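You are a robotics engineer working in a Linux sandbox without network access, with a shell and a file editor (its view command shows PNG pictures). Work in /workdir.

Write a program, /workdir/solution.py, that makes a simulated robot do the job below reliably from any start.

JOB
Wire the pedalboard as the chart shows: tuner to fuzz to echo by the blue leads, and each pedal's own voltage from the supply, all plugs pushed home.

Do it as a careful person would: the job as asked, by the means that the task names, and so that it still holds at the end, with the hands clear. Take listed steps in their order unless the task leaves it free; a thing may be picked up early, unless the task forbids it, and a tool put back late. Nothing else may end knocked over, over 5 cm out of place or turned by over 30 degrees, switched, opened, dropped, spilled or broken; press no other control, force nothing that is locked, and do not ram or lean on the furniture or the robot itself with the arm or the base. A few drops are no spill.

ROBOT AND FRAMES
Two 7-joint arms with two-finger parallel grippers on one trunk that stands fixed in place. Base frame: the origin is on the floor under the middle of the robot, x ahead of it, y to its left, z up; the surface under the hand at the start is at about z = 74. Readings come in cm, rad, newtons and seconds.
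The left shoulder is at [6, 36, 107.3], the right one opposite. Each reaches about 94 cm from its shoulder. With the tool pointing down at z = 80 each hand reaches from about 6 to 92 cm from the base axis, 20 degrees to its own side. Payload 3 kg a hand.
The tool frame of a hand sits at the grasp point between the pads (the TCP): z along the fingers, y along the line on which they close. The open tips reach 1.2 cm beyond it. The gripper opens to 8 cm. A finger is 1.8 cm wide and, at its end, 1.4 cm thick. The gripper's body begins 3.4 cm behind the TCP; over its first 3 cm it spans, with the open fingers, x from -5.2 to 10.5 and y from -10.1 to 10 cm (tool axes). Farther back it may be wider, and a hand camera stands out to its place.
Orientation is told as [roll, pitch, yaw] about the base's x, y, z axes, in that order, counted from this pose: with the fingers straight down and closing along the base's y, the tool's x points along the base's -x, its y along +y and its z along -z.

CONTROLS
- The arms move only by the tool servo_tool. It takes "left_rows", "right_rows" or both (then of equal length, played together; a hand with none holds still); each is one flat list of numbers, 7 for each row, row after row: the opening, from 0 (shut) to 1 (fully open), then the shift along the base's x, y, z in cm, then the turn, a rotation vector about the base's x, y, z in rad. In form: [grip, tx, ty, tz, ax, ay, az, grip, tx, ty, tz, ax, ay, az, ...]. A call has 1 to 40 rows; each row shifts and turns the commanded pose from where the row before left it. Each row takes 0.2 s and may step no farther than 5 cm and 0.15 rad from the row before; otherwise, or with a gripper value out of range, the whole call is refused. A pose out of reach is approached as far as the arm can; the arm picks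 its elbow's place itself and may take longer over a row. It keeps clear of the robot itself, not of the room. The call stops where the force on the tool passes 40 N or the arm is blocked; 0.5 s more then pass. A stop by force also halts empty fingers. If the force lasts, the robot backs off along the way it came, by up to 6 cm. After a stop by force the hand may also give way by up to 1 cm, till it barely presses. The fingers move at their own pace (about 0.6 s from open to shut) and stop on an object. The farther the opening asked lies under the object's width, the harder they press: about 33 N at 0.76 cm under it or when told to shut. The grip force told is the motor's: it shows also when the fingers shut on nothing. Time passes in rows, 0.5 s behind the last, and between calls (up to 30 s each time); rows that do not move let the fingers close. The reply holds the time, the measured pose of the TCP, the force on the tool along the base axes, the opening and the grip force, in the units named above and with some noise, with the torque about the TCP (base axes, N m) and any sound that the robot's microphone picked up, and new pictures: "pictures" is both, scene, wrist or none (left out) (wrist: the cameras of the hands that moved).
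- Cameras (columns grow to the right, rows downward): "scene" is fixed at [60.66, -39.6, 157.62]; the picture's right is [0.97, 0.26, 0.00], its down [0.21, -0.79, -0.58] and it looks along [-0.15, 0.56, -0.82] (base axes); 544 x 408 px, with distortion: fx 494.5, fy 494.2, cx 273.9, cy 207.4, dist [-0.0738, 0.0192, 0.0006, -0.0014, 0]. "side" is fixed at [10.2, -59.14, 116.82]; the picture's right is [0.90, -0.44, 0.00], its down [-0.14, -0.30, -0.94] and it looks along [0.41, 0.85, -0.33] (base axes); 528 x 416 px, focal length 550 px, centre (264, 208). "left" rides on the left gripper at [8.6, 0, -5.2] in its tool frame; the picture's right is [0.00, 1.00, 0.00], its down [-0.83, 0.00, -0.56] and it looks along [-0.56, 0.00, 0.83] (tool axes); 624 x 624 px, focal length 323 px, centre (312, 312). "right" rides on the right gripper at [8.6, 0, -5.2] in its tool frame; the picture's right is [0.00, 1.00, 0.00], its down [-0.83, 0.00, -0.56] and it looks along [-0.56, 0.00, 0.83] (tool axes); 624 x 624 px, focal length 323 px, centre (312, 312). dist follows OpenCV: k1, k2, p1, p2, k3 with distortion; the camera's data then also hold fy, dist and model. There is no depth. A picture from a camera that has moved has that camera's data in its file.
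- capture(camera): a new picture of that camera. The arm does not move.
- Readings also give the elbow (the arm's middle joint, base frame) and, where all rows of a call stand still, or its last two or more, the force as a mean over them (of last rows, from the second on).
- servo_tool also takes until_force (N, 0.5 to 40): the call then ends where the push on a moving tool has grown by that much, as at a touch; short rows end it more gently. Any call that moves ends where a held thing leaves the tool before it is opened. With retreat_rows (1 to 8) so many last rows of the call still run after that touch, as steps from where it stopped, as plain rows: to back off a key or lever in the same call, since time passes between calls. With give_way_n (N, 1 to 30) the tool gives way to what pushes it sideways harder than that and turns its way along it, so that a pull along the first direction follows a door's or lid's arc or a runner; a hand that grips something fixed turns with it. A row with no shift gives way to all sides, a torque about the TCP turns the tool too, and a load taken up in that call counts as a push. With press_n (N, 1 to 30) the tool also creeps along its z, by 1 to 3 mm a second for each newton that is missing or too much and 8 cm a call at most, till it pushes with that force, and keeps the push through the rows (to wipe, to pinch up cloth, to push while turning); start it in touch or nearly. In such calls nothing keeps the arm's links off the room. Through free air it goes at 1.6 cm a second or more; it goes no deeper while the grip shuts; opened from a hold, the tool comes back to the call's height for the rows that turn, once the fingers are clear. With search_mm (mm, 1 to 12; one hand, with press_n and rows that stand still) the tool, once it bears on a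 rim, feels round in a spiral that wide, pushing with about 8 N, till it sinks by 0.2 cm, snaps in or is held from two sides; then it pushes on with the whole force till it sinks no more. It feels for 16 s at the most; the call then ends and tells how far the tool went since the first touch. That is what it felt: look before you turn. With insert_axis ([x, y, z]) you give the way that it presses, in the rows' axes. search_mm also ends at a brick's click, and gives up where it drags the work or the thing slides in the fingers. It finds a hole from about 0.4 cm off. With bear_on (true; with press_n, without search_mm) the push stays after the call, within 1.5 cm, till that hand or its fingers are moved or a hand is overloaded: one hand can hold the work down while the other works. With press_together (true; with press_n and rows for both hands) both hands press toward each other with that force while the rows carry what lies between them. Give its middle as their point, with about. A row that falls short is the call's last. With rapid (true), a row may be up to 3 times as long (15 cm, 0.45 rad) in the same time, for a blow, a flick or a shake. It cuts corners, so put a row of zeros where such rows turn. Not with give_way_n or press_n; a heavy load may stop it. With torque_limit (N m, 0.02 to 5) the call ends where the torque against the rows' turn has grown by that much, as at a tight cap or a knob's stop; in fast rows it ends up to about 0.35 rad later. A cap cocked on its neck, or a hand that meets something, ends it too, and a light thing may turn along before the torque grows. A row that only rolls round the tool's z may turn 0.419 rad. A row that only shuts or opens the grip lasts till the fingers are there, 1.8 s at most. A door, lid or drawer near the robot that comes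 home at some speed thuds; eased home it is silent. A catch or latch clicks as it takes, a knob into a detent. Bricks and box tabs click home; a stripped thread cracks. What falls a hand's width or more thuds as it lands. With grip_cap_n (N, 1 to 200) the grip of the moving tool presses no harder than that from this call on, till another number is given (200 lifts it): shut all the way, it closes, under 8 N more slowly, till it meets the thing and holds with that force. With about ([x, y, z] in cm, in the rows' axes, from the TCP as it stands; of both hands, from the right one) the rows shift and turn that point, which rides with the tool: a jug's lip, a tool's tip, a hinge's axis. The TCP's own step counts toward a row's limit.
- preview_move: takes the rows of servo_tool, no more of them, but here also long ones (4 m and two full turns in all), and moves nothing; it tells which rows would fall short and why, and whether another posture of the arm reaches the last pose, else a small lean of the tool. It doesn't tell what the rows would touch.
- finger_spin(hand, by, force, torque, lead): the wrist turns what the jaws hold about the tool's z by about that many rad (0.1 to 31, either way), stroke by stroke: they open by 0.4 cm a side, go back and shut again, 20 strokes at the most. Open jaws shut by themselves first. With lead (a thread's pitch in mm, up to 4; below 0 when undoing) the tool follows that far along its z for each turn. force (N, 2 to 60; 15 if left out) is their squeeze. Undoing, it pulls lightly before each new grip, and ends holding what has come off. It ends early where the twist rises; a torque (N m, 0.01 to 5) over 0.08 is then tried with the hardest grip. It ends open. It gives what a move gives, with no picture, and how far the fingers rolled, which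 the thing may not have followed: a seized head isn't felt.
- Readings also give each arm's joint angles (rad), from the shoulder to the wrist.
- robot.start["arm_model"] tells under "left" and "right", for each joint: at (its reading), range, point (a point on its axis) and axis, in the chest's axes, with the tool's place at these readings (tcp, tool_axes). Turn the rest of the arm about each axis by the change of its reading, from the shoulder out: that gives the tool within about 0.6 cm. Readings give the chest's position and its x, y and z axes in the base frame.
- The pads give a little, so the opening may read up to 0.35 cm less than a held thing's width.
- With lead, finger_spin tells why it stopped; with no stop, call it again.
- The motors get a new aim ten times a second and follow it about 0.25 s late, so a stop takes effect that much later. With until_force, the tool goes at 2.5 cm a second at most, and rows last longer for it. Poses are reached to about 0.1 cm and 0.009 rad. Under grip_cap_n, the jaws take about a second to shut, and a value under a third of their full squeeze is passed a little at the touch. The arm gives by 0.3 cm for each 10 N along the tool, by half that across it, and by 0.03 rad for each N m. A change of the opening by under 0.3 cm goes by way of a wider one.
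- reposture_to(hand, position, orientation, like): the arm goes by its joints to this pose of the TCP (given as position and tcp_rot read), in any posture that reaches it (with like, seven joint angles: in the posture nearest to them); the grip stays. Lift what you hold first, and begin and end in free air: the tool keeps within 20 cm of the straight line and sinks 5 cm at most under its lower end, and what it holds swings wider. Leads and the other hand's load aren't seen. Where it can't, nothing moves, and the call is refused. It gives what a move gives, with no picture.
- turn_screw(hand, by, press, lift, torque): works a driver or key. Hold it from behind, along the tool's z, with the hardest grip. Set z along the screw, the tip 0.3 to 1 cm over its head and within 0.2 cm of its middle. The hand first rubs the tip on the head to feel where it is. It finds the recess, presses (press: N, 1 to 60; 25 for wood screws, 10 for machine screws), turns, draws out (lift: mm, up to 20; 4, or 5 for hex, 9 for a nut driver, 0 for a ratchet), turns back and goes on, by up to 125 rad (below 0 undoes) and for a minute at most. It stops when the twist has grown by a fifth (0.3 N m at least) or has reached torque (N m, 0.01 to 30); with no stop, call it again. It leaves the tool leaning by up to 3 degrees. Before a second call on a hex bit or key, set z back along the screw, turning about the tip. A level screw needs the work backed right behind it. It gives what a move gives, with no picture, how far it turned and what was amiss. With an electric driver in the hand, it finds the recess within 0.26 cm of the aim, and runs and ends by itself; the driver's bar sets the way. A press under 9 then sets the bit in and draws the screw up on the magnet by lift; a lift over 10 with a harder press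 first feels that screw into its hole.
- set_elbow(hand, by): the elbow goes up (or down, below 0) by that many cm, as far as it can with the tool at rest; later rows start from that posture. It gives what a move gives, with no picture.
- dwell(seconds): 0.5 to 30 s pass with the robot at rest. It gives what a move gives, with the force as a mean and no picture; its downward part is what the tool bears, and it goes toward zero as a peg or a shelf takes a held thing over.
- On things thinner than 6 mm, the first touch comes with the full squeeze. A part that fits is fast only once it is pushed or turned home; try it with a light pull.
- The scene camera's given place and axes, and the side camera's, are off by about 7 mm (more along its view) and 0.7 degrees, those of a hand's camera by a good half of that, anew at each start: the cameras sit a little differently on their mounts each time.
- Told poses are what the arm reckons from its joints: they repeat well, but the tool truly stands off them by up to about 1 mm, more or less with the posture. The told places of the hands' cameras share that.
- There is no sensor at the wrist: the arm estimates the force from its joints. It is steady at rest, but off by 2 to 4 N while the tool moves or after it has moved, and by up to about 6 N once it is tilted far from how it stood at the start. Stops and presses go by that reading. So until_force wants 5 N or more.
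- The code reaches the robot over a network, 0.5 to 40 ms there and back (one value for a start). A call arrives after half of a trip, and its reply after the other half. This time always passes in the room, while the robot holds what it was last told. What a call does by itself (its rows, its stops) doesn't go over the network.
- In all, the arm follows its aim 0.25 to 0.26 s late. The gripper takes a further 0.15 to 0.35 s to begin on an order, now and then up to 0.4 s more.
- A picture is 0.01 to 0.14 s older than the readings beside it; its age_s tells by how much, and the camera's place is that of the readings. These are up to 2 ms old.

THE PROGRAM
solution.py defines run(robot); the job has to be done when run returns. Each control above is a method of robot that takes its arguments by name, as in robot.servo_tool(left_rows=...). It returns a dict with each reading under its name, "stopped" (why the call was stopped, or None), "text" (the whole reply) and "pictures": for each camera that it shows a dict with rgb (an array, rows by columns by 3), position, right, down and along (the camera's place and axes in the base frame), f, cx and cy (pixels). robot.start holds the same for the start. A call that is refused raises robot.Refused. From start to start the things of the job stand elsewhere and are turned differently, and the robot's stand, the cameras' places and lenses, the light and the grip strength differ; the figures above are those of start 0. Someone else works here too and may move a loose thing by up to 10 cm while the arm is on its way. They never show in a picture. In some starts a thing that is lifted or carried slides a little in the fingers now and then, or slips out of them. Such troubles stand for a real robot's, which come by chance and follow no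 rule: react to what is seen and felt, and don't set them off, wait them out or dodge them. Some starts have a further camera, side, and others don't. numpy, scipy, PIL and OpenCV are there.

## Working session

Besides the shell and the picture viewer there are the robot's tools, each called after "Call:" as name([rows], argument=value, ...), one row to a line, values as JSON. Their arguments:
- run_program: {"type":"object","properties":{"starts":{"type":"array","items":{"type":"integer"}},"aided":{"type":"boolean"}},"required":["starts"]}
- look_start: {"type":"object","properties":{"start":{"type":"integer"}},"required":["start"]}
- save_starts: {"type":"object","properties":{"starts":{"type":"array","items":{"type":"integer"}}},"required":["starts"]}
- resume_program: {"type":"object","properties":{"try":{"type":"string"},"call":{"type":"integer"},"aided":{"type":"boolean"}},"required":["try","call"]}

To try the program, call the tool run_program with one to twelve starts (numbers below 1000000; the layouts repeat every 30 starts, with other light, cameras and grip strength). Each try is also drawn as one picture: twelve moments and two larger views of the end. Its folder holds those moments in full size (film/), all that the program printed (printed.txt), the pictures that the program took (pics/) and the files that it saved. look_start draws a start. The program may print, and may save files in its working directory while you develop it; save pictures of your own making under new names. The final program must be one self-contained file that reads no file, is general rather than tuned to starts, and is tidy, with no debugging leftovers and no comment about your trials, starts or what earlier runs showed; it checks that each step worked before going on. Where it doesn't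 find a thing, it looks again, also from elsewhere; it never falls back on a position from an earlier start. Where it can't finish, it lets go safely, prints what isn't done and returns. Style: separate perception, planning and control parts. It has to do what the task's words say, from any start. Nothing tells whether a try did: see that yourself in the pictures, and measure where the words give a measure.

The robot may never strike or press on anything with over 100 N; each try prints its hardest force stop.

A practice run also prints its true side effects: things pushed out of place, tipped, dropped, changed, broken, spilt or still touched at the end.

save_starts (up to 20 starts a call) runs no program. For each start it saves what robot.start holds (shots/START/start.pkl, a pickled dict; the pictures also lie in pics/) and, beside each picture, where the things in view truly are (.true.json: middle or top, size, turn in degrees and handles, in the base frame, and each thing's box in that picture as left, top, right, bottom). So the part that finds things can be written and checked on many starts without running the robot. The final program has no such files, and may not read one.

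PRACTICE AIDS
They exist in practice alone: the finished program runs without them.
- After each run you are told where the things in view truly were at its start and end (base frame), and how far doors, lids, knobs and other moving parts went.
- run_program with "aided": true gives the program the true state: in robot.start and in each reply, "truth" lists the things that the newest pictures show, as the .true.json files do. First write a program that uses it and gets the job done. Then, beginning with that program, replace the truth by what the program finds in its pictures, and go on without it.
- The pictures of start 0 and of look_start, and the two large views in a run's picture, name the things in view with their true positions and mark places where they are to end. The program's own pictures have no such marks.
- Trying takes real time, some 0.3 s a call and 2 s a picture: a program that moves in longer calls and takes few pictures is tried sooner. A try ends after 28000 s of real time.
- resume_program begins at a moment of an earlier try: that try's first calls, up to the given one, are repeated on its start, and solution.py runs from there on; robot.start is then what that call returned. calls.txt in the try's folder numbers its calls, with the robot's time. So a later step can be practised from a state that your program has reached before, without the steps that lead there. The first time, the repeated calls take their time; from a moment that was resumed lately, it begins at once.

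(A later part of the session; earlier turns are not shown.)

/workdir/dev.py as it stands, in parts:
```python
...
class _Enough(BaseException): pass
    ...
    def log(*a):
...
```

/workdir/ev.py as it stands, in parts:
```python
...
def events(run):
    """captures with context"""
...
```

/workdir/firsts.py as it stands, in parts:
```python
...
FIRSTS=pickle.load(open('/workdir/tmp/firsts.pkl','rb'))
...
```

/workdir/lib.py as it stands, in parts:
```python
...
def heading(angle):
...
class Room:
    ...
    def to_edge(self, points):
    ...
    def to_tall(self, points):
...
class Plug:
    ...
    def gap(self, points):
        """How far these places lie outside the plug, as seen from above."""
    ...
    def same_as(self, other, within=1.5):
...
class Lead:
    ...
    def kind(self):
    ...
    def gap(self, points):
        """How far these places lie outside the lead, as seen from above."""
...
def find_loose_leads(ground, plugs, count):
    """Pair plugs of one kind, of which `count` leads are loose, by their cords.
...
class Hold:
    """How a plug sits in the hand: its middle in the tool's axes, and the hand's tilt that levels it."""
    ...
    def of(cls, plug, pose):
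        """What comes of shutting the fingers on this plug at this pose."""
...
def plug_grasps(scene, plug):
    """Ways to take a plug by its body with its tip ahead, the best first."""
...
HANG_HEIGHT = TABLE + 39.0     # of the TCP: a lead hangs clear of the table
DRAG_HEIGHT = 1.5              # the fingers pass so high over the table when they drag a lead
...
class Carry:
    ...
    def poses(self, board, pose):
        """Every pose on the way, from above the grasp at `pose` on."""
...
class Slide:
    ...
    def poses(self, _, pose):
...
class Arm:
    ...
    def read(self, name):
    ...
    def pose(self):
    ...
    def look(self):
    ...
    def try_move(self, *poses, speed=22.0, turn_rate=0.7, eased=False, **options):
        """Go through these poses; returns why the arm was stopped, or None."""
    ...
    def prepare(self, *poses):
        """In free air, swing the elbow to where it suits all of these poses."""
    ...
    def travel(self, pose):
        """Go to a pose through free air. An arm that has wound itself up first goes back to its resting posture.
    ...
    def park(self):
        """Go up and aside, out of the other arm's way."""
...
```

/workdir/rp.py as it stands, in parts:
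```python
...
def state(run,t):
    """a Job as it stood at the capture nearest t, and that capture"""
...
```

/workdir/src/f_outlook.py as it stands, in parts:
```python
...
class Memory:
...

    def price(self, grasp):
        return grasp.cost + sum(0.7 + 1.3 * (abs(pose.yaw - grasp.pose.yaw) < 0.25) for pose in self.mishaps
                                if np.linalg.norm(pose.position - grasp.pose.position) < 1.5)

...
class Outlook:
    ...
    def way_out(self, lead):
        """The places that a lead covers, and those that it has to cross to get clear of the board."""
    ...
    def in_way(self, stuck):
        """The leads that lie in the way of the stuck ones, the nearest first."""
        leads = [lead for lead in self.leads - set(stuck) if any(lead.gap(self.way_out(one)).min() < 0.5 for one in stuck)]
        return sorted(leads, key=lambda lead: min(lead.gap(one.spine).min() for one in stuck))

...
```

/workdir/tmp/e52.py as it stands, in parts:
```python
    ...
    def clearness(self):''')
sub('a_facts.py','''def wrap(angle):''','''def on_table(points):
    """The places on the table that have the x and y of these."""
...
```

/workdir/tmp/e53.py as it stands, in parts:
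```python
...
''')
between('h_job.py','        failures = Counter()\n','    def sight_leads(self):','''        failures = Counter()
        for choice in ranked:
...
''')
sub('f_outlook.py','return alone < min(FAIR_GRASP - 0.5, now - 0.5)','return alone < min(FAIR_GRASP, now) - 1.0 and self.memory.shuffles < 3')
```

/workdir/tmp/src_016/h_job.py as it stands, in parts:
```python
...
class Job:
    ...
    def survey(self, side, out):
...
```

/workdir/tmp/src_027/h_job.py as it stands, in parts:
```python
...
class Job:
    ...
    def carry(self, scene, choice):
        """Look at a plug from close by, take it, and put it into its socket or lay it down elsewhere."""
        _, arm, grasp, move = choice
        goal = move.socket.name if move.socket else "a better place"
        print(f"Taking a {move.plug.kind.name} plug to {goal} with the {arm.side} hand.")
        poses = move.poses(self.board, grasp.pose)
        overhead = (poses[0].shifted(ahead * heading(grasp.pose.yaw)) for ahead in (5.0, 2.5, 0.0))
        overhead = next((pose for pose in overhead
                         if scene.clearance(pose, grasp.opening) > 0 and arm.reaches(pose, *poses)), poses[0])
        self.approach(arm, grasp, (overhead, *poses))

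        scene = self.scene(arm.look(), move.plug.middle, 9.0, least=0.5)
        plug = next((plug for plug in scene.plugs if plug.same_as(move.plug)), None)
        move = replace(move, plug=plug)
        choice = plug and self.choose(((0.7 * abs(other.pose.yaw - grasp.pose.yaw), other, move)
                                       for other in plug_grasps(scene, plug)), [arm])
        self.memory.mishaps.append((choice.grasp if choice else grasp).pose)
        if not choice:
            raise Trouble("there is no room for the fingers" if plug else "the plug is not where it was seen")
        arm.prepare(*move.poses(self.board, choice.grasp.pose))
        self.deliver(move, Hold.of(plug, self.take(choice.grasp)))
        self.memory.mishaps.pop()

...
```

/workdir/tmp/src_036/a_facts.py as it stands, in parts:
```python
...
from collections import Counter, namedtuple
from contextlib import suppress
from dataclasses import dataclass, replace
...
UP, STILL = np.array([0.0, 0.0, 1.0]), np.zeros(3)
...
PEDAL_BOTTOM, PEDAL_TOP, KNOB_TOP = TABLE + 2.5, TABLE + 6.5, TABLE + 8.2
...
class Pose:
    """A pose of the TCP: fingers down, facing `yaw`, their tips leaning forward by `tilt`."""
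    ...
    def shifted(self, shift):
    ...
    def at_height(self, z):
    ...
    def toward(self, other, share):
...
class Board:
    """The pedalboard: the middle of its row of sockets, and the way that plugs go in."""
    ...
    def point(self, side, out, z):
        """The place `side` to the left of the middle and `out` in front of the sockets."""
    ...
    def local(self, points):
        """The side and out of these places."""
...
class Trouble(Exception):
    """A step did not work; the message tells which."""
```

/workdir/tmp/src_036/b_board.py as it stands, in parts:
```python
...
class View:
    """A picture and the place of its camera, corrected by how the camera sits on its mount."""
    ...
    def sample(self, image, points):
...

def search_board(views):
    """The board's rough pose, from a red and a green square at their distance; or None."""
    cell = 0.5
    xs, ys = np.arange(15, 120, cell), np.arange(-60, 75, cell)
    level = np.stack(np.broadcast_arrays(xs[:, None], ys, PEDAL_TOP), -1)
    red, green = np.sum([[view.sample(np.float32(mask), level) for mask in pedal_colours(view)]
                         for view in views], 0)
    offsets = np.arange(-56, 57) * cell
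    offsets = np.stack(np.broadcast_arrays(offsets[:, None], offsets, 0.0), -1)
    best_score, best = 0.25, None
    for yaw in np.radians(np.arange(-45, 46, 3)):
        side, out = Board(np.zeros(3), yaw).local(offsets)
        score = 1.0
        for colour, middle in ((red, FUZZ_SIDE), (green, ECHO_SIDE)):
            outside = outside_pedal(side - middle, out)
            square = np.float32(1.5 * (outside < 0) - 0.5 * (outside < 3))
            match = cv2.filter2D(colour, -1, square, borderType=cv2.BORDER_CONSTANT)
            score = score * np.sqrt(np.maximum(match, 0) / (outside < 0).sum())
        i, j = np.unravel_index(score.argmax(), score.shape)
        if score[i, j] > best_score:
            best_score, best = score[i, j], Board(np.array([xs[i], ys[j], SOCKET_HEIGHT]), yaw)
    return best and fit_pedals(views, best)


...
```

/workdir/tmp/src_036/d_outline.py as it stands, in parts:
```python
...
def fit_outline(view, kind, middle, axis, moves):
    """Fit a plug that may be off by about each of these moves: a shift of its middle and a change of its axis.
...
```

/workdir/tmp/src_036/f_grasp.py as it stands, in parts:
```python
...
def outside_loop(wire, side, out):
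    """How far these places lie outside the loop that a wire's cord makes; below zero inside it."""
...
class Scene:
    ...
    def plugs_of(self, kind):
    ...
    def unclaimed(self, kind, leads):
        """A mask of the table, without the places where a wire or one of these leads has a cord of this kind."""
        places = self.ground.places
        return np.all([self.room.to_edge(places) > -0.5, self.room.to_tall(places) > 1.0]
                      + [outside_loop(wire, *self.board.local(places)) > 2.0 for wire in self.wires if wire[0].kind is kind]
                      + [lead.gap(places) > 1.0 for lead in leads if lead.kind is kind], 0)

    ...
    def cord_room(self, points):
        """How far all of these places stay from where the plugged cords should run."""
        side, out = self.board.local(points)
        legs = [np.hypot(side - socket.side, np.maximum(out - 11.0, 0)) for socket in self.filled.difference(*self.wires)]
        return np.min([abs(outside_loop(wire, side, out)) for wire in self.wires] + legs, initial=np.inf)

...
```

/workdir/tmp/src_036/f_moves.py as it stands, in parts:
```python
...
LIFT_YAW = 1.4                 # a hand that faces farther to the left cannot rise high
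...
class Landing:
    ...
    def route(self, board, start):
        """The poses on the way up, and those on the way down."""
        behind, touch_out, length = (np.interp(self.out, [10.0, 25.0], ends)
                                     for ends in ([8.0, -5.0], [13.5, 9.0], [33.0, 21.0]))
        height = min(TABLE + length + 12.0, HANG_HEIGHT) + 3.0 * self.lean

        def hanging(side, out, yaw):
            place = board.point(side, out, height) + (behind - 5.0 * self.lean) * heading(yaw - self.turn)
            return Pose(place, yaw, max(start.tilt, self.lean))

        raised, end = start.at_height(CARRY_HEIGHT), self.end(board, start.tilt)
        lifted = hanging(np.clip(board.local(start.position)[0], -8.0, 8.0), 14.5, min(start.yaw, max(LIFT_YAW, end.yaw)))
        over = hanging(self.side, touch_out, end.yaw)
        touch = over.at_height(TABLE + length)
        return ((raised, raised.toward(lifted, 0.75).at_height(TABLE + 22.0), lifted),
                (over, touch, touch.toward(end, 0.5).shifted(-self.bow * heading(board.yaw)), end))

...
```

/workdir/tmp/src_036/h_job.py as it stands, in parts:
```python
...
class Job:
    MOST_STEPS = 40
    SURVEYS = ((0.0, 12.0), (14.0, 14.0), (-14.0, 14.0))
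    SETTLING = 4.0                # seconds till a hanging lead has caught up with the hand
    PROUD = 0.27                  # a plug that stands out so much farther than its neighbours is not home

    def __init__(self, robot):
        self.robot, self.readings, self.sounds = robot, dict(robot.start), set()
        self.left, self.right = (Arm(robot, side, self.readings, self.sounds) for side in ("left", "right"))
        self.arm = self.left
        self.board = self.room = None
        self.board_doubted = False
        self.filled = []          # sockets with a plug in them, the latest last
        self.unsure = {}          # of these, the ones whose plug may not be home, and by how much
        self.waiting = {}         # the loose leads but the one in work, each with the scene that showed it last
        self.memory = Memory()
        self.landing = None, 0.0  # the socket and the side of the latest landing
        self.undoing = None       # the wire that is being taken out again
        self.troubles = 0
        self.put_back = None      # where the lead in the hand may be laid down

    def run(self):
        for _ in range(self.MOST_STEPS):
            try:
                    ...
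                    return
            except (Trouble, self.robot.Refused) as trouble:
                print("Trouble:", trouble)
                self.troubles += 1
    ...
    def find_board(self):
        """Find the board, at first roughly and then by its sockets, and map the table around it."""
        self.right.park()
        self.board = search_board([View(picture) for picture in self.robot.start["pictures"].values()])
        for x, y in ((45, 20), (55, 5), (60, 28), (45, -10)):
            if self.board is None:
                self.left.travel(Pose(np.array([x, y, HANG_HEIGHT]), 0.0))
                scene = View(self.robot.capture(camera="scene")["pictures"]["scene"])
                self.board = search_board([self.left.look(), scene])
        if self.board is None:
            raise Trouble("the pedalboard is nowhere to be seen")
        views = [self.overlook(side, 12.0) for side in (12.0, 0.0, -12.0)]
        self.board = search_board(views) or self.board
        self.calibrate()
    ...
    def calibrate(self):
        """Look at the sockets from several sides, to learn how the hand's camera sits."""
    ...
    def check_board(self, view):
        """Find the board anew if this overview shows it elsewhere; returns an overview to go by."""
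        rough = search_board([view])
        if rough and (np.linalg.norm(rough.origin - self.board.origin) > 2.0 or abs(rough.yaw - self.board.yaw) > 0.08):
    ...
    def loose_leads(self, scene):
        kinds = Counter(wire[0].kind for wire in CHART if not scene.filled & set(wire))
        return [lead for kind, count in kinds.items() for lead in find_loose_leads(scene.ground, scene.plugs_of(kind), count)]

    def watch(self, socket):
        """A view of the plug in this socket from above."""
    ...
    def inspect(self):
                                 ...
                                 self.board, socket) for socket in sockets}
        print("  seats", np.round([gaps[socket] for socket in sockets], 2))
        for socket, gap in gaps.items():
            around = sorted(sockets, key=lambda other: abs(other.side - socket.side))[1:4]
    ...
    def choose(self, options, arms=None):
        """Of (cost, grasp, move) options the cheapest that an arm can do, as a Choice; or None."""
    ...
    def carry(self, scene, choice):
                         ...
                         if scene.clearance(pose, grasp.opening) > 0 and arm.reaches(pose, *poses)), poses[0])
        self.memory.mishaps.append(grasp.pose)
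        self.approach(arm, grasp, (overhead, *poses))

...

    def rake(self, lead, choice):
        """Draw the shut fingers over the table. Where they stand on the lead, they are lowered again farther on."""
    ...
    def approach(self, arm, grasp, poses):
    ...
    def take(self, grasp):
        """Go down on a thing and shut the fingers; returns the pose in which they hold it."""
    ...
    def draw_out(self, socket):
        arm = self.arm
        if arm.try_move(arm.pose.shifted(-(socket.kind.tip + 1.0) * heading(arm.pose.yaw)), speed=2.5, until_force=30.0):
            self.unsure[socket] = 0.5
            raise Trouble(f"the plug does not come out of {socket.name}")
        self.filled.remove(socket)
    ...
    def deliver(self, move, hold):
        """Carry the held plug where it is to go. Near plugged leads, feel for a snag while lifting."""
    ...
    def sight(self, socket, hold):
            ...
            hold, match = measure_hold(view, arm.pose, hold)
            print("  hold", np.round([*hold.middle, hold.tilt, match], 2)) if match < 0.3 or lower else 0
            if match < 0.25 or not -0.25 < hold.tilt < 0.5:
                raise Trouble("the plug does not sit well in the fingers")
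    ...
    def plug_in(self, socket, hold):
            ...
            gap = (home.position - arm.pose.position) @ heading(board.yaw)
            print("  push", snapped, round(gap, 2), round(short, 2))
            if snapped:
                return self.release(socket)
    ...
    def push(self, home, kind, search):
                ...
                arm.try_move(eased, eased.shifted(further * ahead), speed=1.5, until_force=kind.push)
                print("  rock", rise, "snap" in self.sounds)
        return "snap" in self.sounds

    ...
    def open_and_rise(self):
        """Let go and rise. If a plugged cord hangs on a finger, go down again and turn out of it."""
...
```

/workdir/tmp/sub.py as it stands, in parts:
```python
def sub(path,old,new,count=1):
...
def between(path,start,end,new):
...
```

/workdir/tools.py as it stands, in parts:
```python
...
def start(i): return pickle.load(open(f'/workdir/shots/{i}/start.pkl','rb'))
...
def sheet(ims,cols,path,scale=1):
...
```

View /workdir/tmp/a.png

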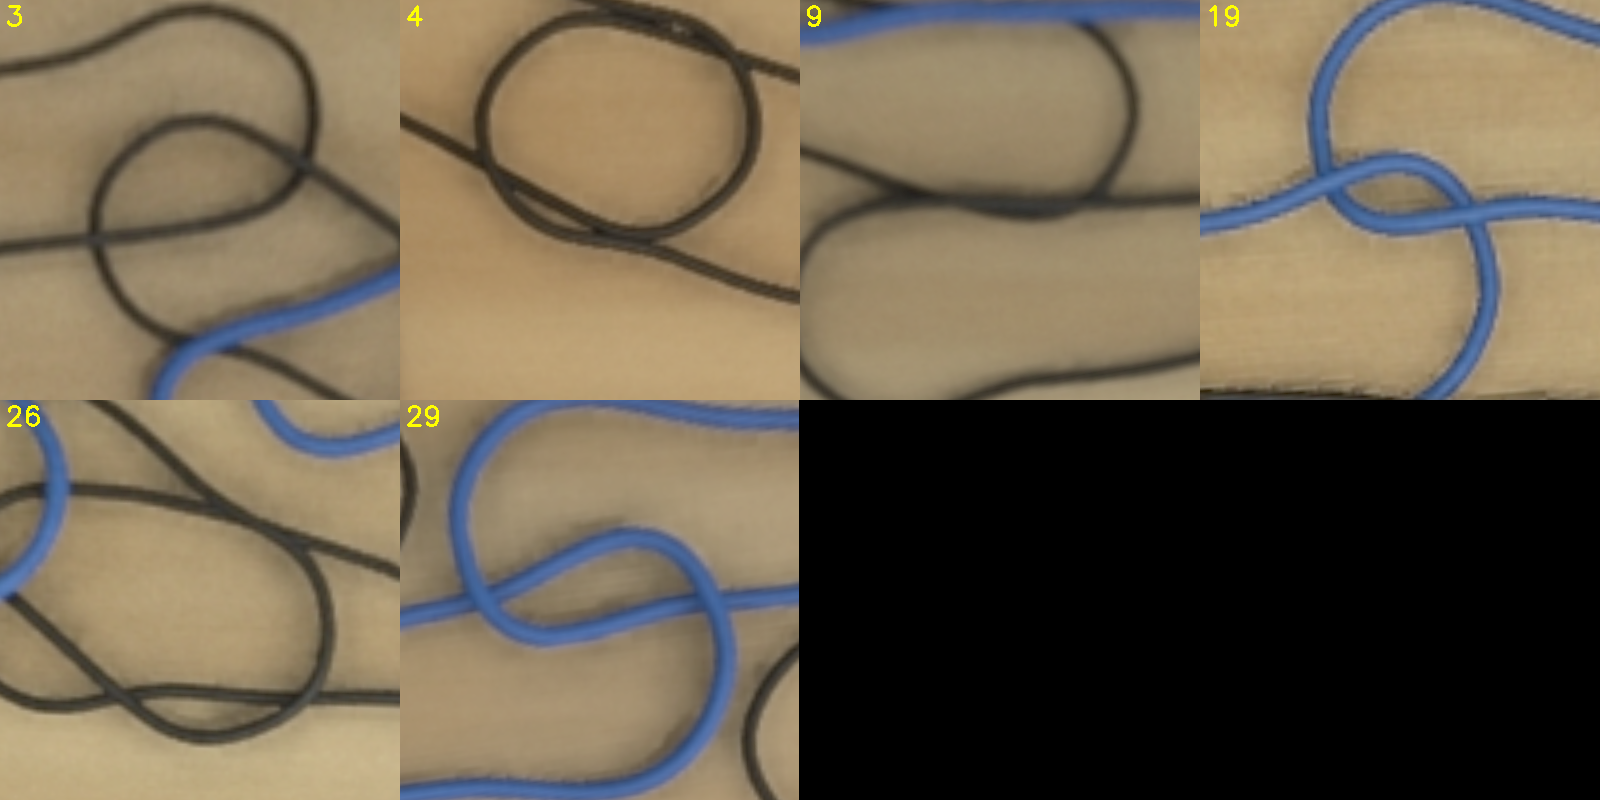

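```bash
cd /workdir && cat build.py dev.py devkit.py tmp/sub.py; cat src/d_outline.py src/e_kinematics.py
```

```text
import sys,glob
parts=[open(f).read().strip('\n') for f in sorted(glob.glob('/workdir/src/*.py'))]
text='\n\n\n'.join(parts)+'\n'
open('/workdir/lib.py','w').write(text)
if len(sys.argv)>1 and sys.argv[1]!='final':
    text+='\n\n'+open('/workdir/devkit.py').read()+'\n\n'+open('/workdir/'+sys.argv[1]).read()
if len(sys.argv)>1: open('/workdir/solution.py','w').write(text)
MOST_TROUBLES=8
class _Enough(BaseException): pass
def run(robot):
    import builtins
    robot=Recorder(robot); job=Job(robot); t0=_time.time(); n=[0]
    def log(*a):
        text=' '.join(map(str,a)); robot.note(text,filled=[s.name for s in job.filled],board=job.board and (job.board.origin,job.board.yaw))
        if text.startswith('  push True'): return
        for x,y in (('Taking a ',''),(' plug to ','>'),(' with the ',' '),(' hand.',''),('a better place','LAY'),('the force on the tool changed by as much as was asked','touch')): text=text.replace(x,y)
        builtins.print('%.0f'%job.readings['t'],text[:110],flush=True)
        n[0]+=text.startswith(('Trouble','Laying','Unplug'))+0.5*('LAY' in text)
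        if n[0]>MOST_TROUBLES: raise _Enough()
    globals()['print']=log
    try: job.run()
    except _Enough: pass
    finally:
        job.robot.note('end',board=(job.board.origin,job.board.yaw),mounts=(job.left.mount,job.right.mount))
        builtins.print('real %.0f cpu %.0f'%(_time.time()-t0,_time.process_time()),{k:int(v) for k,v in robot.real.items()},len(job.filled))
# dev only: records every reply for replay
import pickle as _pickle, time as _time
class Recorder:
    def __init__(self, robot):
        self._r=robot; self.real={}; self.start=robot.start; self.Refused=robot.Refused
        self._f=open('rec.pkl','wb'); _pickle.dump(('start',{},dict(robot.start)),self._f); self._f.flush()
    def note(self,name,**k):
        _pickle.dump(('note:'+name,k,None),self._f); self._f.flush()
    def __getattr__(self,name):
        def call(**k):
            t=_time.time()
            try: r=getattr(self._r,name)(**k)
            except self._r.Refused as e:
                _pickle.dump((name,k,{'refused':str(e)}),self._f); self._f.flush(); raise
            self.real[name]=self.real.get(name,0)+_time.time()-t; r=dict(r,real=_time.time()-t)
            _pickle.dump((name,k,dict(r)),self._f); self._f.flush(); return r
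        return call
def sub(path,old,new,count=1):
    path='/workdir/src/'+path
    s=open(path).read(); assert old in s,(path,old); open(path,'w').write(s.replace(old,new,count))
def between(path,start,end,new):
    path='/workdir/src/'+path
    s=open(path).read(); i=s.index(start); j=s.index(end,i) if end else len(s); open(path,'w').write(s[:i]+new+s[j:])
# ======================================================================================
# Perception: a plug's exact place, from its outline
# ======================================================================================

def outline_of(*curves):
    """Short strokes along curves on a plug, each given by its two ends and its count of strokes.

    A place on a plug is (along, radius, round); round is 0 toward the eye and 1 or -1 at the sides.
    """
    strokes = [np.array(start) + np.outer([share - 0.01, share + 0.01], np.subtract(end, start))
               for start, end, count in curves for share in (np.arange(count) + 0.5) / count]
    return np.concatenate([strokes, np.multiply(strokes, [1, 1, -1])])


def flank(rear, rear_radius, front, front_radius, count):
    return (rear, rear_radius, 1), (front, front_radius, 1), count


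def rim(along, radius, count, start=0.0, end=0.9):
    return (along, radius, start), (along, radius, end), count


OUTLINES = {
    PATCH: outline_of(flank(-3.75, 0.335, -2.8, 0.545, 8), flank(1.9, 0.32, 3.5, 0.32, 6),
                      rim(-3.75, 0.335, 2), rim(-3.75, 0.335, 2, start=1.0, end=1.4), rim(-2.8, 0.545, 7, end=1.05),
                      rim(-2.72, 0.7, 3, start=0.6, end=1.3), rim(0.63, 0.7, 5, start=0.2), rim(3.55, 0.32, 4)),
    POWER: outline_of(flank(-2.28, 0.278, -1.27, 0.375, 6), flank(-1.2, 0.525, 1.2, 0.525, 4),
                      rim(-1.22, 0.525, 5, start=1.0, end=1.5), rim(-1.22, 0.525, 2),
                      rim(-2.28, 0.278, 2, start=1.05, end=1.5), rim(1.25, 0.525, 6), rim(2.08, 0.265, 3)),
}


def edge_map(rgb):
    """For each pixel the squares and the product of its slopes, scaled by the strongest edge nearby."""
    smooth = cv2.GaussianBlur(np.sqrt(np.float32(rgb) + 2), (0, 0), 0.9)
    across, down = (cv2.Sobel(smooth, -1, *order, scale=1 / 8) for order in ((1, 0), (0, 1)))
    tensor = np.dstack([(across * across).sum(-1), (across * down).sum(-1), (down * down).sum(-1)])
    return tensor / (cv2.dilate(tensor[..., 0] + tensor[..., 2], np.ones((5, 5))) + 0.04)[..., None]


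def outline_match(view, edges, kind, middles, axes):
    """How well the edges run along the outlines of plugs with these middles and axes."""
    toward = view.position - middles
    toward -= (toward * axes).sum(-1, keepdims=True) * axes
    distance = np.linalg.norm(toward, axis=-1)[:, None, None]
    frames = np.stack([axes, toward / distance[:, 0], np.cross(axes, toward) / distance[:, 0]], 1)
    along, radius, round_ = np.moveaxis(OUTLINES[kind], -1, 0)
    angle = round_ * np.arccos(np.minimum(radius / distance, 1))
    local = np.stack(np.broadcast_arrays(along, radius * np.cos(angle), radius * np.sin(angle)), -1)
    pixels = view.project(middles[:, None, None] + local @ frames[:, None])
    x, y = np.moveaxis(pixels[:, :, 1] - pixels[:, :, 0], -1, 0)
    xx, xy, yy = np.moveaxis(cv2.remap(edges, np.float32(pixels[:, :, 0]), None, cv2.INTER_LINEAR), -1, 0)
    crossing = (xx * y * y - 2 * xy * x * y + yy * x * x) / (x * x + y * y + 1e-12)
    return (1.4 * crossing - 0.4 * (xx + yy)).mean(-1)


def fit_outline(view, kind, middle, axis, moves):
    """Fit a plug that may be off by about each of these moves: a shift of its middle and a change of its axis.

    Many guesses climb side by side while the edges sharpen. Returns the middle, the axis and how well it shows.
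    """
    moves = np.reshape(moves, (-1, 6))
    edges, random = edge_map(view.rgb), np.random.default_rng(0)
    tries = random.normal(size=(1, 9 ** len(moves), len(moves)))
    for blur, keep in ((2.0, 200), (1.6, 150), (1.3, 100), (1.0, 60), (0.8, 30), (0.6, 15), (0.5, 6), (0.5, 1)):
        middles, axes = np.split(np.r_[middle, axis] + tries.reshape(-1, len(moves)) @ moves, 2, axis=1)
        axes = axes / np.linalg.norm(axes, axis=1, keepdims=True)
        match = outline_match(view, cv2.GaussianBlur(edges, (0, 0), blur), kind, middles, axes)
        score = match.reshape(tries.shape[:2]) - 0.004 * (tries ** 2).sum(-1)
        best = score.argmax(0) * tries.shape[1] + np.arange(tries.shape[1])
        best = best[np.argsort(-score.ravel()[best])[:keep]]
        elite = tries.reshape(-1, len(moves))[best]
        count = max(12, 1200 // keep)
        first, second = elite[random.integers(len(elite), size=(2, count, len(elite)))]
        steps = blur * (0.12 * random.normal(size=(count, len(elite), 1)) * (first - second)
                        + 0.06 * random.normal(size=first.shape))
        tries = np.r_[elite[None], elite + steps]
    return middles[best[0]], axes[best[0]], match[best[0]]


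@dataclass(frozen=True, eq=False)
class Hold:
    """How a plug sits in the hand: its middle in the tool's axes, and the hand's tilt that levels it."""
    kind: Kind
    middle: np.ndarray
    tilt: float

    @classmethod
    def of(cls, plug, pose):
        """What comes of shutting the fingers on this plug at this pose."""
        ahead = (plug.middle - pose.position) @ heading(plug.yaw)
        offset = ahead * heading(pose.yaw) + (plug.middle - pose.position) * UP
        return cls(plug.kind, offset @ pose.axes, pose.tilt)

    def pose_for(self, plug):
        """The hand's pose that brings the held plug to the place of `plug`."""
        pose = Pose(plug.middle, plug.yaw, self.tilt)
        return pose.shifted(-pose.axes @ self.middle)


def measure_hold(view, pose, expected):
    """How the plug sits in the hand at `pose`, and how well it shows."""
    ahead, left, up = Rotation.from_euler("yz", [expected.tilt - pose.tilt, pose.yaw]).as_matrix().T
    pivot = 0.1 * np.outer([-expected.middle[0], 1.0], up)
    middle, axis, match = fit_outline(view, expected.kind, pose.position + pose.axes @ expected.middle + 0.05 * up, ahead,
                                      [(0.9 * ahead, STILL), (0.12 * up, STILL), (0.07 * left, STILL), pivot])
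    return Hold(expected.kind, (middle - pose.position) @ pose.axes, pose.tilt - np.arcsin(axis[2])), match


def seat_gap(views, board, socket, expected=0.0):
    """How far the plug in a socket stands out beyond its seat; infinite if these views show no plug there."""
    ahead, seat = heading(board.yaw), seated_plug(board, socket).middle
    fits = [fit_outline(view, socket.kind, seat - min(expected, 1.5) * ahead, ahead,
                        [(0.3 * socket.kind.tip * ahead, STILL), (0.06 * np.cross(UP, ahead), STILL)])
            for view in views]
    gaps = [(seat - middle) @ ahead for middle, _, match in fits if match > 0.24]
    return np.median(gaps) if gaps else np.inf
# ======================================================================================
# Planning: the arm's posture
# ======================================================================================

def glide(start, end, step, turn, eased=False):
    """Poses from `start` to `end`, at most `step` and `turn` apart."""
    count = max(np.linalg.norm(end.position - start.position) / step,
                np.hypot(end.yaw - start.yaw, end.tilt - start.tilt) / turn)
    count = max(1, int(np.ceil(count * (1.5 if eased else 1))))
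    shares = np.arange(1, count + 1) / count
    return [start.toward(end, share) for share in (shares ** 2 * (3 - 2 * shares) if eased else shares)]


class Kinematics:
    """Foresees an arm's postures, to keep its joints in range and its elbow from swinging wide."""
    ELBOW_OUT = {1: 2.0, -1: 12.0}     # beyond the left shoulder, where a wall may be close, and beyond the right
    LONGEST = 70.5        # from shoulder to wrist

    def __init__(self, model, chest, chest_axes):
        frame = np.array(chest_axes).T
        self.rest, self.limits = np.array(model["at"]), np.array(model["range"])
        self.axes = np.array(model["axis"]) @ frame.T
        self.axes /= np.linalg.norm(self.axes, axis=1, keepdims=True)
        self.points = np.array(model["point"]) @ frame.T + chest
        self.tcp = frame @ model["tcp"] + chest
        self.tool = frame @ np.array(model["tool_axes"]).T
        self.shoulder = self.points[1] * [1, 1, 0] + chest[2] * UP
        self.wrist = (self.points[4] - self.tcp) @ self.tool
        self.outward = np.sign(self.shoulder[1])

    def forward(self, joints):
        """The TCP, the tool's axes, the Jacobian and a point on each joint's axis."""
        rotation, shift, axes, points = np.eye(3), np.zeros(3), [], []
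        turns = Rotation.from_rotvec(self.axes * (joints - self.rest)[:, None]).as_matrix()
        for axis, point, turn in zip(self.axes, self.points, turns):
            axes.append(rotation @ axis)
            points.append(rotation @ point + shift)
            shift, rotation = shift + rotation @ (point - turn @ point), rotation @ turn
        tcp, axes, points = rotation @ self.tcp + shift, np.array(axes), np.array(points)
        return tcp, rotation @ self.tool, np.r_[np.cross(axes, tcp - points).T, axes.T], points

    def settle(self, joints, pose):
        """The nearest joint angles for a nearby pose."""
        for _ in range(5):
            tcp, axes, jacobian, _ = self.forward(joints)
            error = np.r_[pose.position - tcp, Rotation.from_matrix(pose.axes @ axes.T).as_rotvec()]
            step = np.linalg.lstsq(jacobian, error, rcond=None)[0]
            joints = joints + step
            if abs(step).max() < 0.04:
                break
        return joints

    def too_far(self, pose):
        """Whether the wrist, which stands off the tool's axis, is out of reach whichever way it stands."""
        shoulder = (self.shoulder - pose.position) @ pose.axes
        return np.hypot(np.hypot(*shoulder[:2]) - np.hypot(*self.wrist[:2]), shoulder[2] - self.wrist[2]) > self.LONGEST

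    def follows(self, joints, start, poses):
        """Whether the arm gets through these poses from this posture."""
        for end in poses:
            for pose in glide(start, end, 8.0, 0.4):
                joints = self.settle(joints, pose)
                tcp, _, _, points = self.forward(joints)
                if ((joints < self.limits[:, 0] + 0.04).any() or (joints > self.limits[:, 1] - 0.04).any()
                        or np.linalg.norm(tcp - pose.position) > 0.3
                        or np.linalg.norm(points[4] - self.shoulder) > self.LONGEST
                        or (points[3, 1] - self.shoulder[1]) * self.outward > self.ELBOW_OUT[self.outward]):
                    return False
            start = end
        return True

    def swung(self, joints, pose, sense):
        """The posture with the elbow a little farther in (sense 1) or out (-1)."""
        idle = 0.25 * np.linalg.svd(self.forward(joints)[2])[2][-1]
        return min((self.settle(joints + way * idle, pose) for way in (1, -1)),
                   key=lambda option: sense * self.outward * self.forward(option)[3][3, 1])

    def posture_for(self, joints, start, poses):
        """The posture at `start`, as near the present one as may be, that gets through the poses."""
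        if self.follows(joints, start, poses):
            return joints
        options = {1: joints, -1: joints}
        for _, sense in product(range(6), (1, -1)):
            options[sense] = self.swung(options[sense], start, sense)
            if self.follows(options[sense], start, poses):
                return options[sense]
        return None
```

```bash
cd /workdir && cat > tmp/e1.py <<'E'
import sys; sys.path.insert(0,'/workdir/tmp')
from sub import *
sub('a_facts.py','from contextlib import suppress','from contextlib import contextmanager, suppress')
sub('b_board.py','''def search_board(views):
    """The board's rough pose, from a red and a green square at their distance; or None."""
''','''def search_board(views, known=None):
    """The board's rough pose, from a red and a green square at their distance; or None.

    The chart has such squares too, so a `known` board is sought only near where it stood.
    """
''')
sub('b_board.py','''    best_score, best = 0.25, None
''','''    near = np.hypot(*known.local(level)) < 13.0 if known else True
    best_score, best = 0.25, None
''')
sub('b_board.py','        score = 1.0\n','        score = near\n')
sub('f_outlook.py','''    def price(self, grasp):
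''','''    @contextmanager
    def trying(self, grasp):
        """Remember this grasp if what is done with it goes wrong."""
        try:
            yield
        except Exception:
            self.mishaps.append(grasp.pose)
            raise

    def price(self, grasp):
''')
sub('h_job.py','MOST_STEPS = 40','MOST_STEPS = 50')
between('h_job.py','        self.right.park()\n        self.board = search_board','        if self.board is None:\n            raise',
'''        self.right.park()
        self.arm = self.left
        first_views = [View(picture) for picture in self.robot.start["pictures"].values()]
        self.board = None if self.troubles else search_board(first_views)
        for x, y in np.roll(self.LOOKOUTS, self.troubles, 0):
            if self.board is None:
                self.left.travel(Pose(np.array([x, y, HANG_HEIGHT]), 0.0))
                scene = View(self.robot.capture(camera="scene")["pictures"]["scene"])
                self.board = search_board([self.left.look(), scene])
''')
sub('h_job.py','''    SURVEYS = ((0.0, 12.0), (14.0, 14.0), (-14.0, 14.0))
''','''    LOOKOUTS = (45, 20), (55, 5), (60, 28), (45, -10)      # x and y of where the hand looks out for the board
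    SURVEYS = (0.0, 12.0), (14.0, 14.0), (-14.0, 14.0)     # side and out of where it looks over the table
''')
sub('h_job.py','search_board(views) or self.board','search_board(views, self.board) or self.board')
sub('h_job.py','rough = search_board([view])','rough = search_board([view], self.board)')
sub('h_job.py','''        self.board_doubted = False
        self.calibrate()
        return self.overlook''','''        self.board_doubted = False
        try:
            self.calibrate()
        except Trouble:
            self.room = None
            raise
        return self.overlook''')
between('h_job.py','''        self.memory.mishaps.append(grasp.pose)
        self.approach(arm, grasp, (overhead, *poses))''','    def rake(self','''        with self.memory.trying(grasp):
            self.approach(arm, grasp, (overhead, *poses))
            _, _, grasp, move = self.look_closely(scene, choice)
        with self.memory.trying(grasp):
            arm.prepare(*move.poses(self.board, grasp.pose))
            self.deliver(move, Hold.of(move.plug, self.take(grasp)))

    def look_closely(self, survey, choice):
        """The same choice, set right by a view from above its plug."""
        _, arm, grasp, move = choice
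        scene = replace(self.scene(arm.look(), move.plug.middle, 9.0, least=0.5), lead=survey.lead, others=survey.others)
        plug = next((plug for plug in scene.plugs if plug.same_as(move.plug)), None)
        if plug is None:
            raise Trouble("the plug is not where it was seen")
        move = replace(move, plug=plug)
        options = ((0.7 * abs(other.pose.yaw - grasp.pose.yaw), other, move) for other in plug_grasps(scene, plug))
        if choice := self.choose(options, [arm]):
            return choice
        raise Trouble("there is no room for the fingers")

    def carry_by_cord(self, lead, choice):
        _, arm, grasp, move = choice
        print(f"Taking a {lead.kind.name} cord to a better place with the {arm.side} hand.")
        with self.memory.trying(grasp):
            self.approach(arm, grasp, move.poses(self.board, grasp.pose))
            self.take(grasp)
            self.deliver(move, None)

    def drag(self, lead, choice):
        _, arm, grasp, move = choice
        print(f"Dragging a {lead.kind.name} lead into the open with the {arm.side} hand.")
        self.memory.drags += 1
        with self.memory.trying(grasp):
            self.approach(arm, grasp, move.poses(self.board, grasp.pose))
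            start, self.put_back = self.take(grasp), None
            end = move.end(start).shifted(DRAG_HEIGHT * UP)
            if arm.try_move(start.toward(end, 0.2).at_height(end.position[2]), end, speed=2.5, until_force=8.0):
                self.board_doubted = True
                raise Trouble("the lead is caught or has slipped out")
            self.open_and_rise()

''')
sub('h_job.py','''        print("  seats", np.round([gaps[socket] for socket in sockets], 2))\n''','')
sub('h_job.py','''            print("  hold", np.round([*hold.middle, hold.tilt, match], 2)) if match < 0.3 or lower else 0\n''','')
sub('h_job.py','''            print("  push", snapped, round(gap, 2), round(short, 2))\n''','')
sub('h_job.py','''                print("  rock", rise, "snap" in self.sounds)\n''','')
E
python tmp/e1.py
python - <<'E'
s=open('/workdir/dev.py').read()
s=s.replace("    globals()['print']=log\n","""    globals()['print']=log
    release,push=job.release,job.push
    def logged_release(socket): log('  push True'); return release(socket)
    def logged_push(*a,**k):
        ok=push(*a,**k)
        if not ok: log('  no snap')
        return ok
    job.release,job.push=logged_release,logged_push
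""")
open('/workdir/dev.py','w').write(s)
E
python build.py dev.py; awk 'length>120{print FILENAME": "FNR": "length}' src/*.py
cat > tmp/q9.py <<'E'
import sys; sys.path.insert(0,'.')
from rp import *
job,e=state('036_start101',67); b=job.board
r=search_board([e['view']],b); print(b.origin,b.yaw,r.origin,r.yaw,b.local(r.origin))
E
python tmp/q9.py
cat > tmp/labels.py <<'E'
import sys; sys.path.insert(0,'/workdir')
from firsts import *
from tools import sheet
ims=[]
for n in sorted(FIRSTS):
    b,V,s=FIRSTS[n]; b=Board(*b); v=View(*V[0])
    S=np.arange(23,-23,-0.075); Z=np.arange(81,76,-0.06)
    face=v.sample(v.rgb,b.point(S,0.0,Z[:,None]))
    top=v.sample(v.rgb,b.point(S,np.arange(-3.5,0,0.09)[:,None],PEDAL_TOP))
    im=np.ascontiguousarray(np.uint8(255*(np.r_[top,face[8:]]/255)**0.7)); cv2.putText(im,str(n),(2,15),0,0.6,(255,255,0),2); ims.append(im)
sheet(ims,3,'tmp/a.png',1.0)
E
python tmp/labels.py
```

```text
src/d_outline.py: 105: 122
src/f_grasp.py: 82: 124
src/f_grasp.py: 102: 122
src/f_moves.py: 87: 122
src/f_outlook.py: 284: 123
src/h_job.py: 152: 126
src/h_job.py: 297: 121
src/h_job.py: 415: 121
[66.29 13.22 77.96] -0.05394301166459893 [66.31 13.17 77.95] -0.0559304486177629 (-0.04748549779700351, -0.029810769138128072)
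```

View /workdir/tmp/a.png

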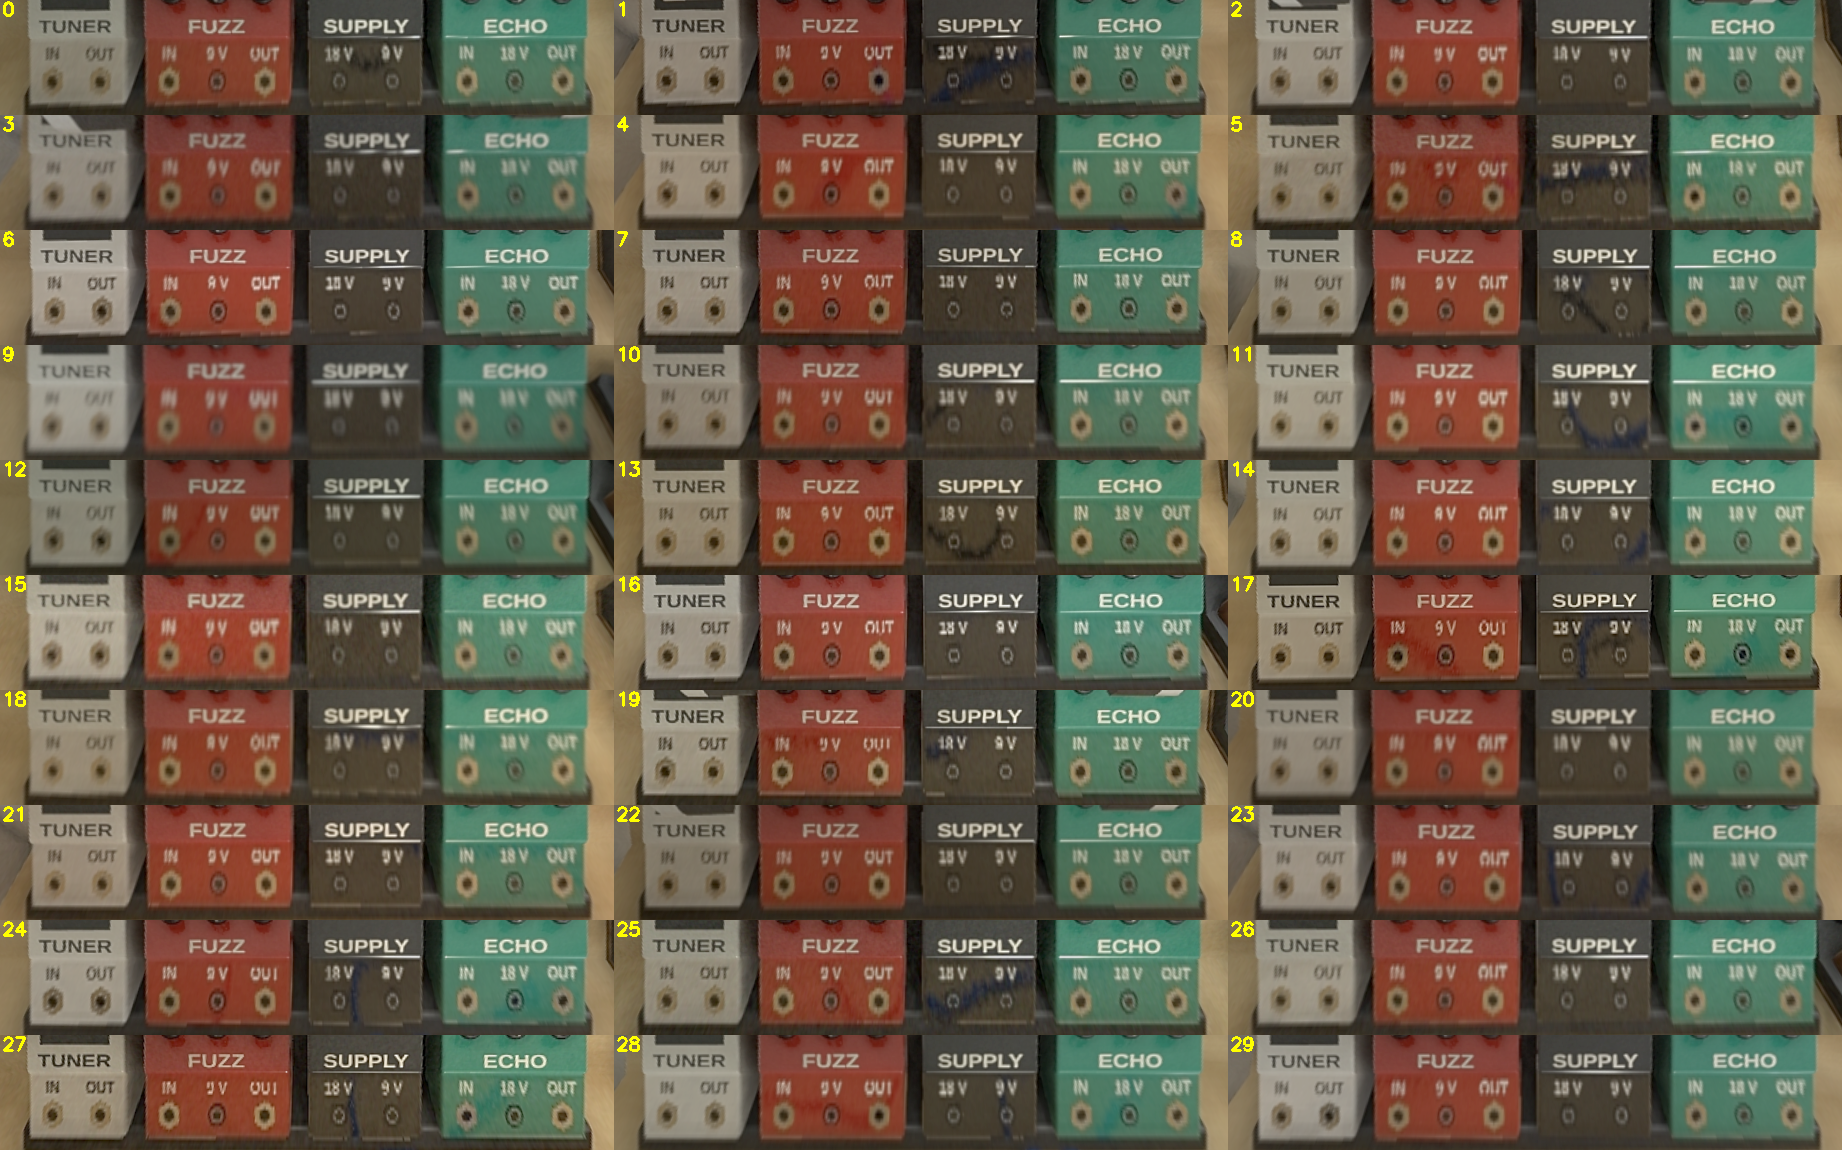

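```bash
cd /workdir && cat > tmp/sb.py <<'E'
import sys,glob,os; sys.path.insert(0,'/workdir')
from ev import *
from multiprocessing import Pool
def one(run):
    b,E,R=events(run); st=R[0][2]
    r=search_board([View(p) for p in st['pictures'].values()])
    first=(np.linalg.norm(r.origin-b.origin),r.yaw-b.yaw) if r else (np.nan,np.nan)
    d=[]
    for e in [e for e in E if e['pose'].position[2]>99][::2]:
        r=search_board([e['view']],b); d.append((np.linalg.norm(r.origin-b.origin),abs(r.yaw-b.yaw)) if r else (np.nan,np.nan))
    d=np.array(d); return '%s first %.1f %.2f cams %d | n%d none %d max %.1f %.3f'%(run,*first,len(st['pictures']),len(d),np.isnan(d[:,0]).sum(),*np.nanmax(d,0))
if __name__=='__main__':
    runs=[os.path.basename(r) for r in sorted(glob.glob('/workdir/runs/03[356]_*'))]
    with Pool(2) as p:
        for l in p.imap(one,runs): print(l,flush=True)
E
time python tmp/sb.py
```

```text
033_start31 first 0.3 0.02 cams 4 | n6 none 0 max 0.4 0.016
033_start32 first 0.4 -0.00 cams 4 | n12 none 0 max 0.4 0.016
033_start33 first 0.0 -0.01 cams 4 | n10 none 0 max 0.4 0.017
033_start34 first 0.6 -0.01 cams 4 | n7 none 0 max 0.7 0.005
033_start35 first 0.4 -0.00 cams 4 | n7 none 0 max 0.2 0.008
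033_start37 first 1.6 0.01 cams 4 | n6 none 0 max 0.2 0.010
033_start45 first 0.8 0.04 cams 4 | n6 none 0 max 0.1 0.014
033_start46 first 4.2 -0.06 cams 4 | n7 none 0 max 0.4 0.016
033_start47 first 0.1 0.00 cams 4 | n22 none 0 max 0.3 0.021
033_start48 first 0.9 -0.01 cams 4 | n6 none 0 max 0.5 0.015
033_start50 first 0.6 0.00 cams 4 | n17 none 0 max 0.4 0.023
033_start54 first 0.5 -0.01 cams 4 | n8 none 0 max 0.3 0.011
035_start60 first 0.7 -0.01 cams 4 | n7 none 0 max 0.5 0.021
035_start66 first 0.3 -0.00 cams 4 | n7 none 0 max 0.6 0.016
035_start68 first 0.4 0.01 cams 4 | n10 none 0 max 0.3 0.015
035_start69 first 0.3 0.01 cams 4 | n20 none 0 max 0.3 0.019
035_start74 first 1.3 0.01 cams 4 | n21 none 0 max 0.5 0.025
035_start77 first 0.6 -0.00 cams 4 | n19 none 0 max 0.5 0.025
035_start79 first 0.2 -0.01 cams 4 | n10 none 0 max 0.3 0.010
035_start80 first 0.5 -0.01 cams 4 | n6 none 0 max 0.6 0.022
035_start81 first 0.7 -0.00 cams 4 | n15 none 0 max 0.7 0.026
035_start85 first 0.2 -0.00 cams 4 | n10 none 0 max 0.2 0.012
035_start86 first 0.9 0.02 cams 4 | n8 none 0 max 0.3 0.004
035_start89 first 1.6 -0.04 cams 4 | n19 none 0 max 0.5 0.009
036_start100 first 0.6 0.01 cams 4 | n6 none 0 max 0.3 0.026
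036_start101 first 0.2 0.00 cams 4 | n3 none 0 max 0.2 0.006
036_start102 first 0.7 0.02 cams 4 | n11 none 0 max 0.4 0.019
036_start103 first 0.4 0.02 cams 4 | n8 none 0 max 0.3 0.009
036_start104 first 0.8 0.00 cams 4 | n6 none 0 max 0.3 0.018
036_start107 first 0.7 -0.00 cams 4 | n7 none 0 max 0.2 0.010
036_start109 first 0.7 0.01 cams 4 | n15 none 0 max 0.3 0.013
036_start111 first 0.9 0.02 cams 4 | n6 none 0 max 0.3 0.017
036_start118 first 0.4 -0.00 cams 4 | n11 none 0 max 0.3 0.018
036_start119 first 4.1 0.01 cams 4 | n13 none 0 max 0.5 0.010
036_start90 first 0.4 0.00 cams 4 | n26 none 0 max 0.5 0.038
036_start99 first 0.2 -0.00 cams 4 | n13 none 0 max 0.3 0.016
real	0m50.289s
user	1m35.437s
sys	0m2.582s
```

```bash
cd /workdir && cat > tmp/e2.py <<'E'
import sys; sys.path.insert(0,'/workdir/tmp')
from sub import *
sub('d_outline.py','''    middle, axis, match = fit_outline(view, expected.kind, pose.position + pose.axes @ expected.middle + 0.05 * up, ahead,
''','''    middle = pose.position + pose.axes @ expected.middle + 0.05 * up
    middle, axis, match = fit_outline(view, expected.kind, middle, ahead,
''')
sub('f_grasp.py','''        return np.all([self.room.to_edge(places) > -0.5, self.room.to_tall(places) > 1.0]
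                      + [outside_loop(wire, *self.board.local(places)) > 2.0 for wire in self.wires if wire[0].kind is kind]
''','''        side, out = self.board.local(places)
        return np.all([self.room.to_edge(places) > -0.5, self.room.to_tall(places) > 1.0]
                      + [outside_loop(wire, side, out) > 2.0 for wire in self.wires if wire[0].kind is kind]
''')
sub('f_grasp.py','''        legs = [np.hypot(side - socket.side, np.maximum(out - 11.0, 0)) for socket in self.filled.difference(*self.wires)]
''','''        begun = self.filled.difference(*self.wires)
        legs = [np.hypot(side - socket.side, np.maximum(out - 11.0, 0)) for socket in begun]
''')
sub('f_moves.py','''        lifted = hanging(np.clip(board.local(start.position)[0], -8.0, 8.0), 14.5, min(start.yaw, max(LIFT_YAW, end.yaw)))
''','''        lift_side = np.clip(board.local(start.position)[0], -8.0, 8.0)
        lifted = hanging(lift_side, 14.5, min(start.yaw, max(LIFT_YAW, end.yaw)))
''')
sub('f_outlook.py','''        leads = [lead for lead in self.leads - set(stuck) if any(lead.gap(self.way_out(one)).min() < 0.5 for one in stuck)]
''','''        ways = [self.way_out(one) for one in stuck]
        leads = [lead for lead in self.leads - set(stuck) if any(lead.gap(way).min() < 0.5 for way in ways)]
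''')
sub('h_job.py','''        return [lead for kind, count in kinds.items() for lead in find_loose_leads(scene.ground, scene.plugs_of(kind), count)]
''','''        return [lead for kind, count in kinds.items()
                for lead in find_loose_leads(scene.ground, scene.plugs_of(kind), count)]
''')
sub('h_job.py','''        scene = replace(self.scene(arm.look(), move.plug.middle, 9.0, least=0.5), lead=survey.lead, others=survey.others)
''','''        scene = self.scene(arm.look(), move.plug.middle, 9.0, least=0.5)
        scene = replace(scene, lead=survey.lead, others=survey.others)
''')
sub('h_job.py','''        arm = self.arm
        if arm.try_move(arm.pose.shifted(-(socket.kind.tip + 1.0) * heading(arm.pose.yaw)), speed=2.5, until_force=30.0):
''','''        arm = self.arm
        drawn = arm.pose.shifted(-(socket.kind.tip + 1.0) * heading(arm.pose.yaw))
        if arm.try_move(drawn, speed=2.5, until_force=30.0):
''')
sub('h_job.py','''            except (Trouble, self.robot.Refused) as trouble:
                print("Trouble:", trouble)''','''            except (Trouble, self.robot.Refused, ValueError) as trouble:    # a fit with no data raises the last
                print("Trouble:", trouble)''')
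E
python tmp/e2.py; awk 'length>120{print FILENAME": "FNR": "length}' src/*.py; python - <<'E'
import ast,glob,re,collections
text='\n'.join(open(f).read() for f in sorted(glob.glob('/workdir/src/*.py')))
tree=ast.parse(text)
words=collections.Counter(re.findall(r'[A-Za-z_][A-Za-z_0-9]*',text))
names=set()
for n in ast.walk(tree):
    if isinstance(n,(ast.FunctionDef,ast.ClassDef)): names.add(n.name)
    if isinstance(n,ast.Name) and isinstance(n.ctx,ast.Store): names.add(n.id)
    if isinstance(n,ast.Attribute) and isinstance(n.ctx,ast.Store): names.add(n.attr)
    if isinstance(n,ast.alias): names.add(n.asname or n.name)
print([n for n in names if words[n]<2])
for f in ast.walk(tree):
    if isinstance(f,ast.FunctionDef):
        st={n.id for n in ast.walk(f) if isinstance(n,ast.Name) and isinstance(n.ctx,ast.Store)}|{a.arg for a in f.args.args}
        ld={n.id for n in ast.walk(f) if isinstance(n,ast.Name) and isinstance(n.ctx,ast.Load)}
        u=st-ld-{'_'}
        if u: print(f.name,u)
E
```

```text
[]
by_cord {'board'}
loose_leads {'self'}
```

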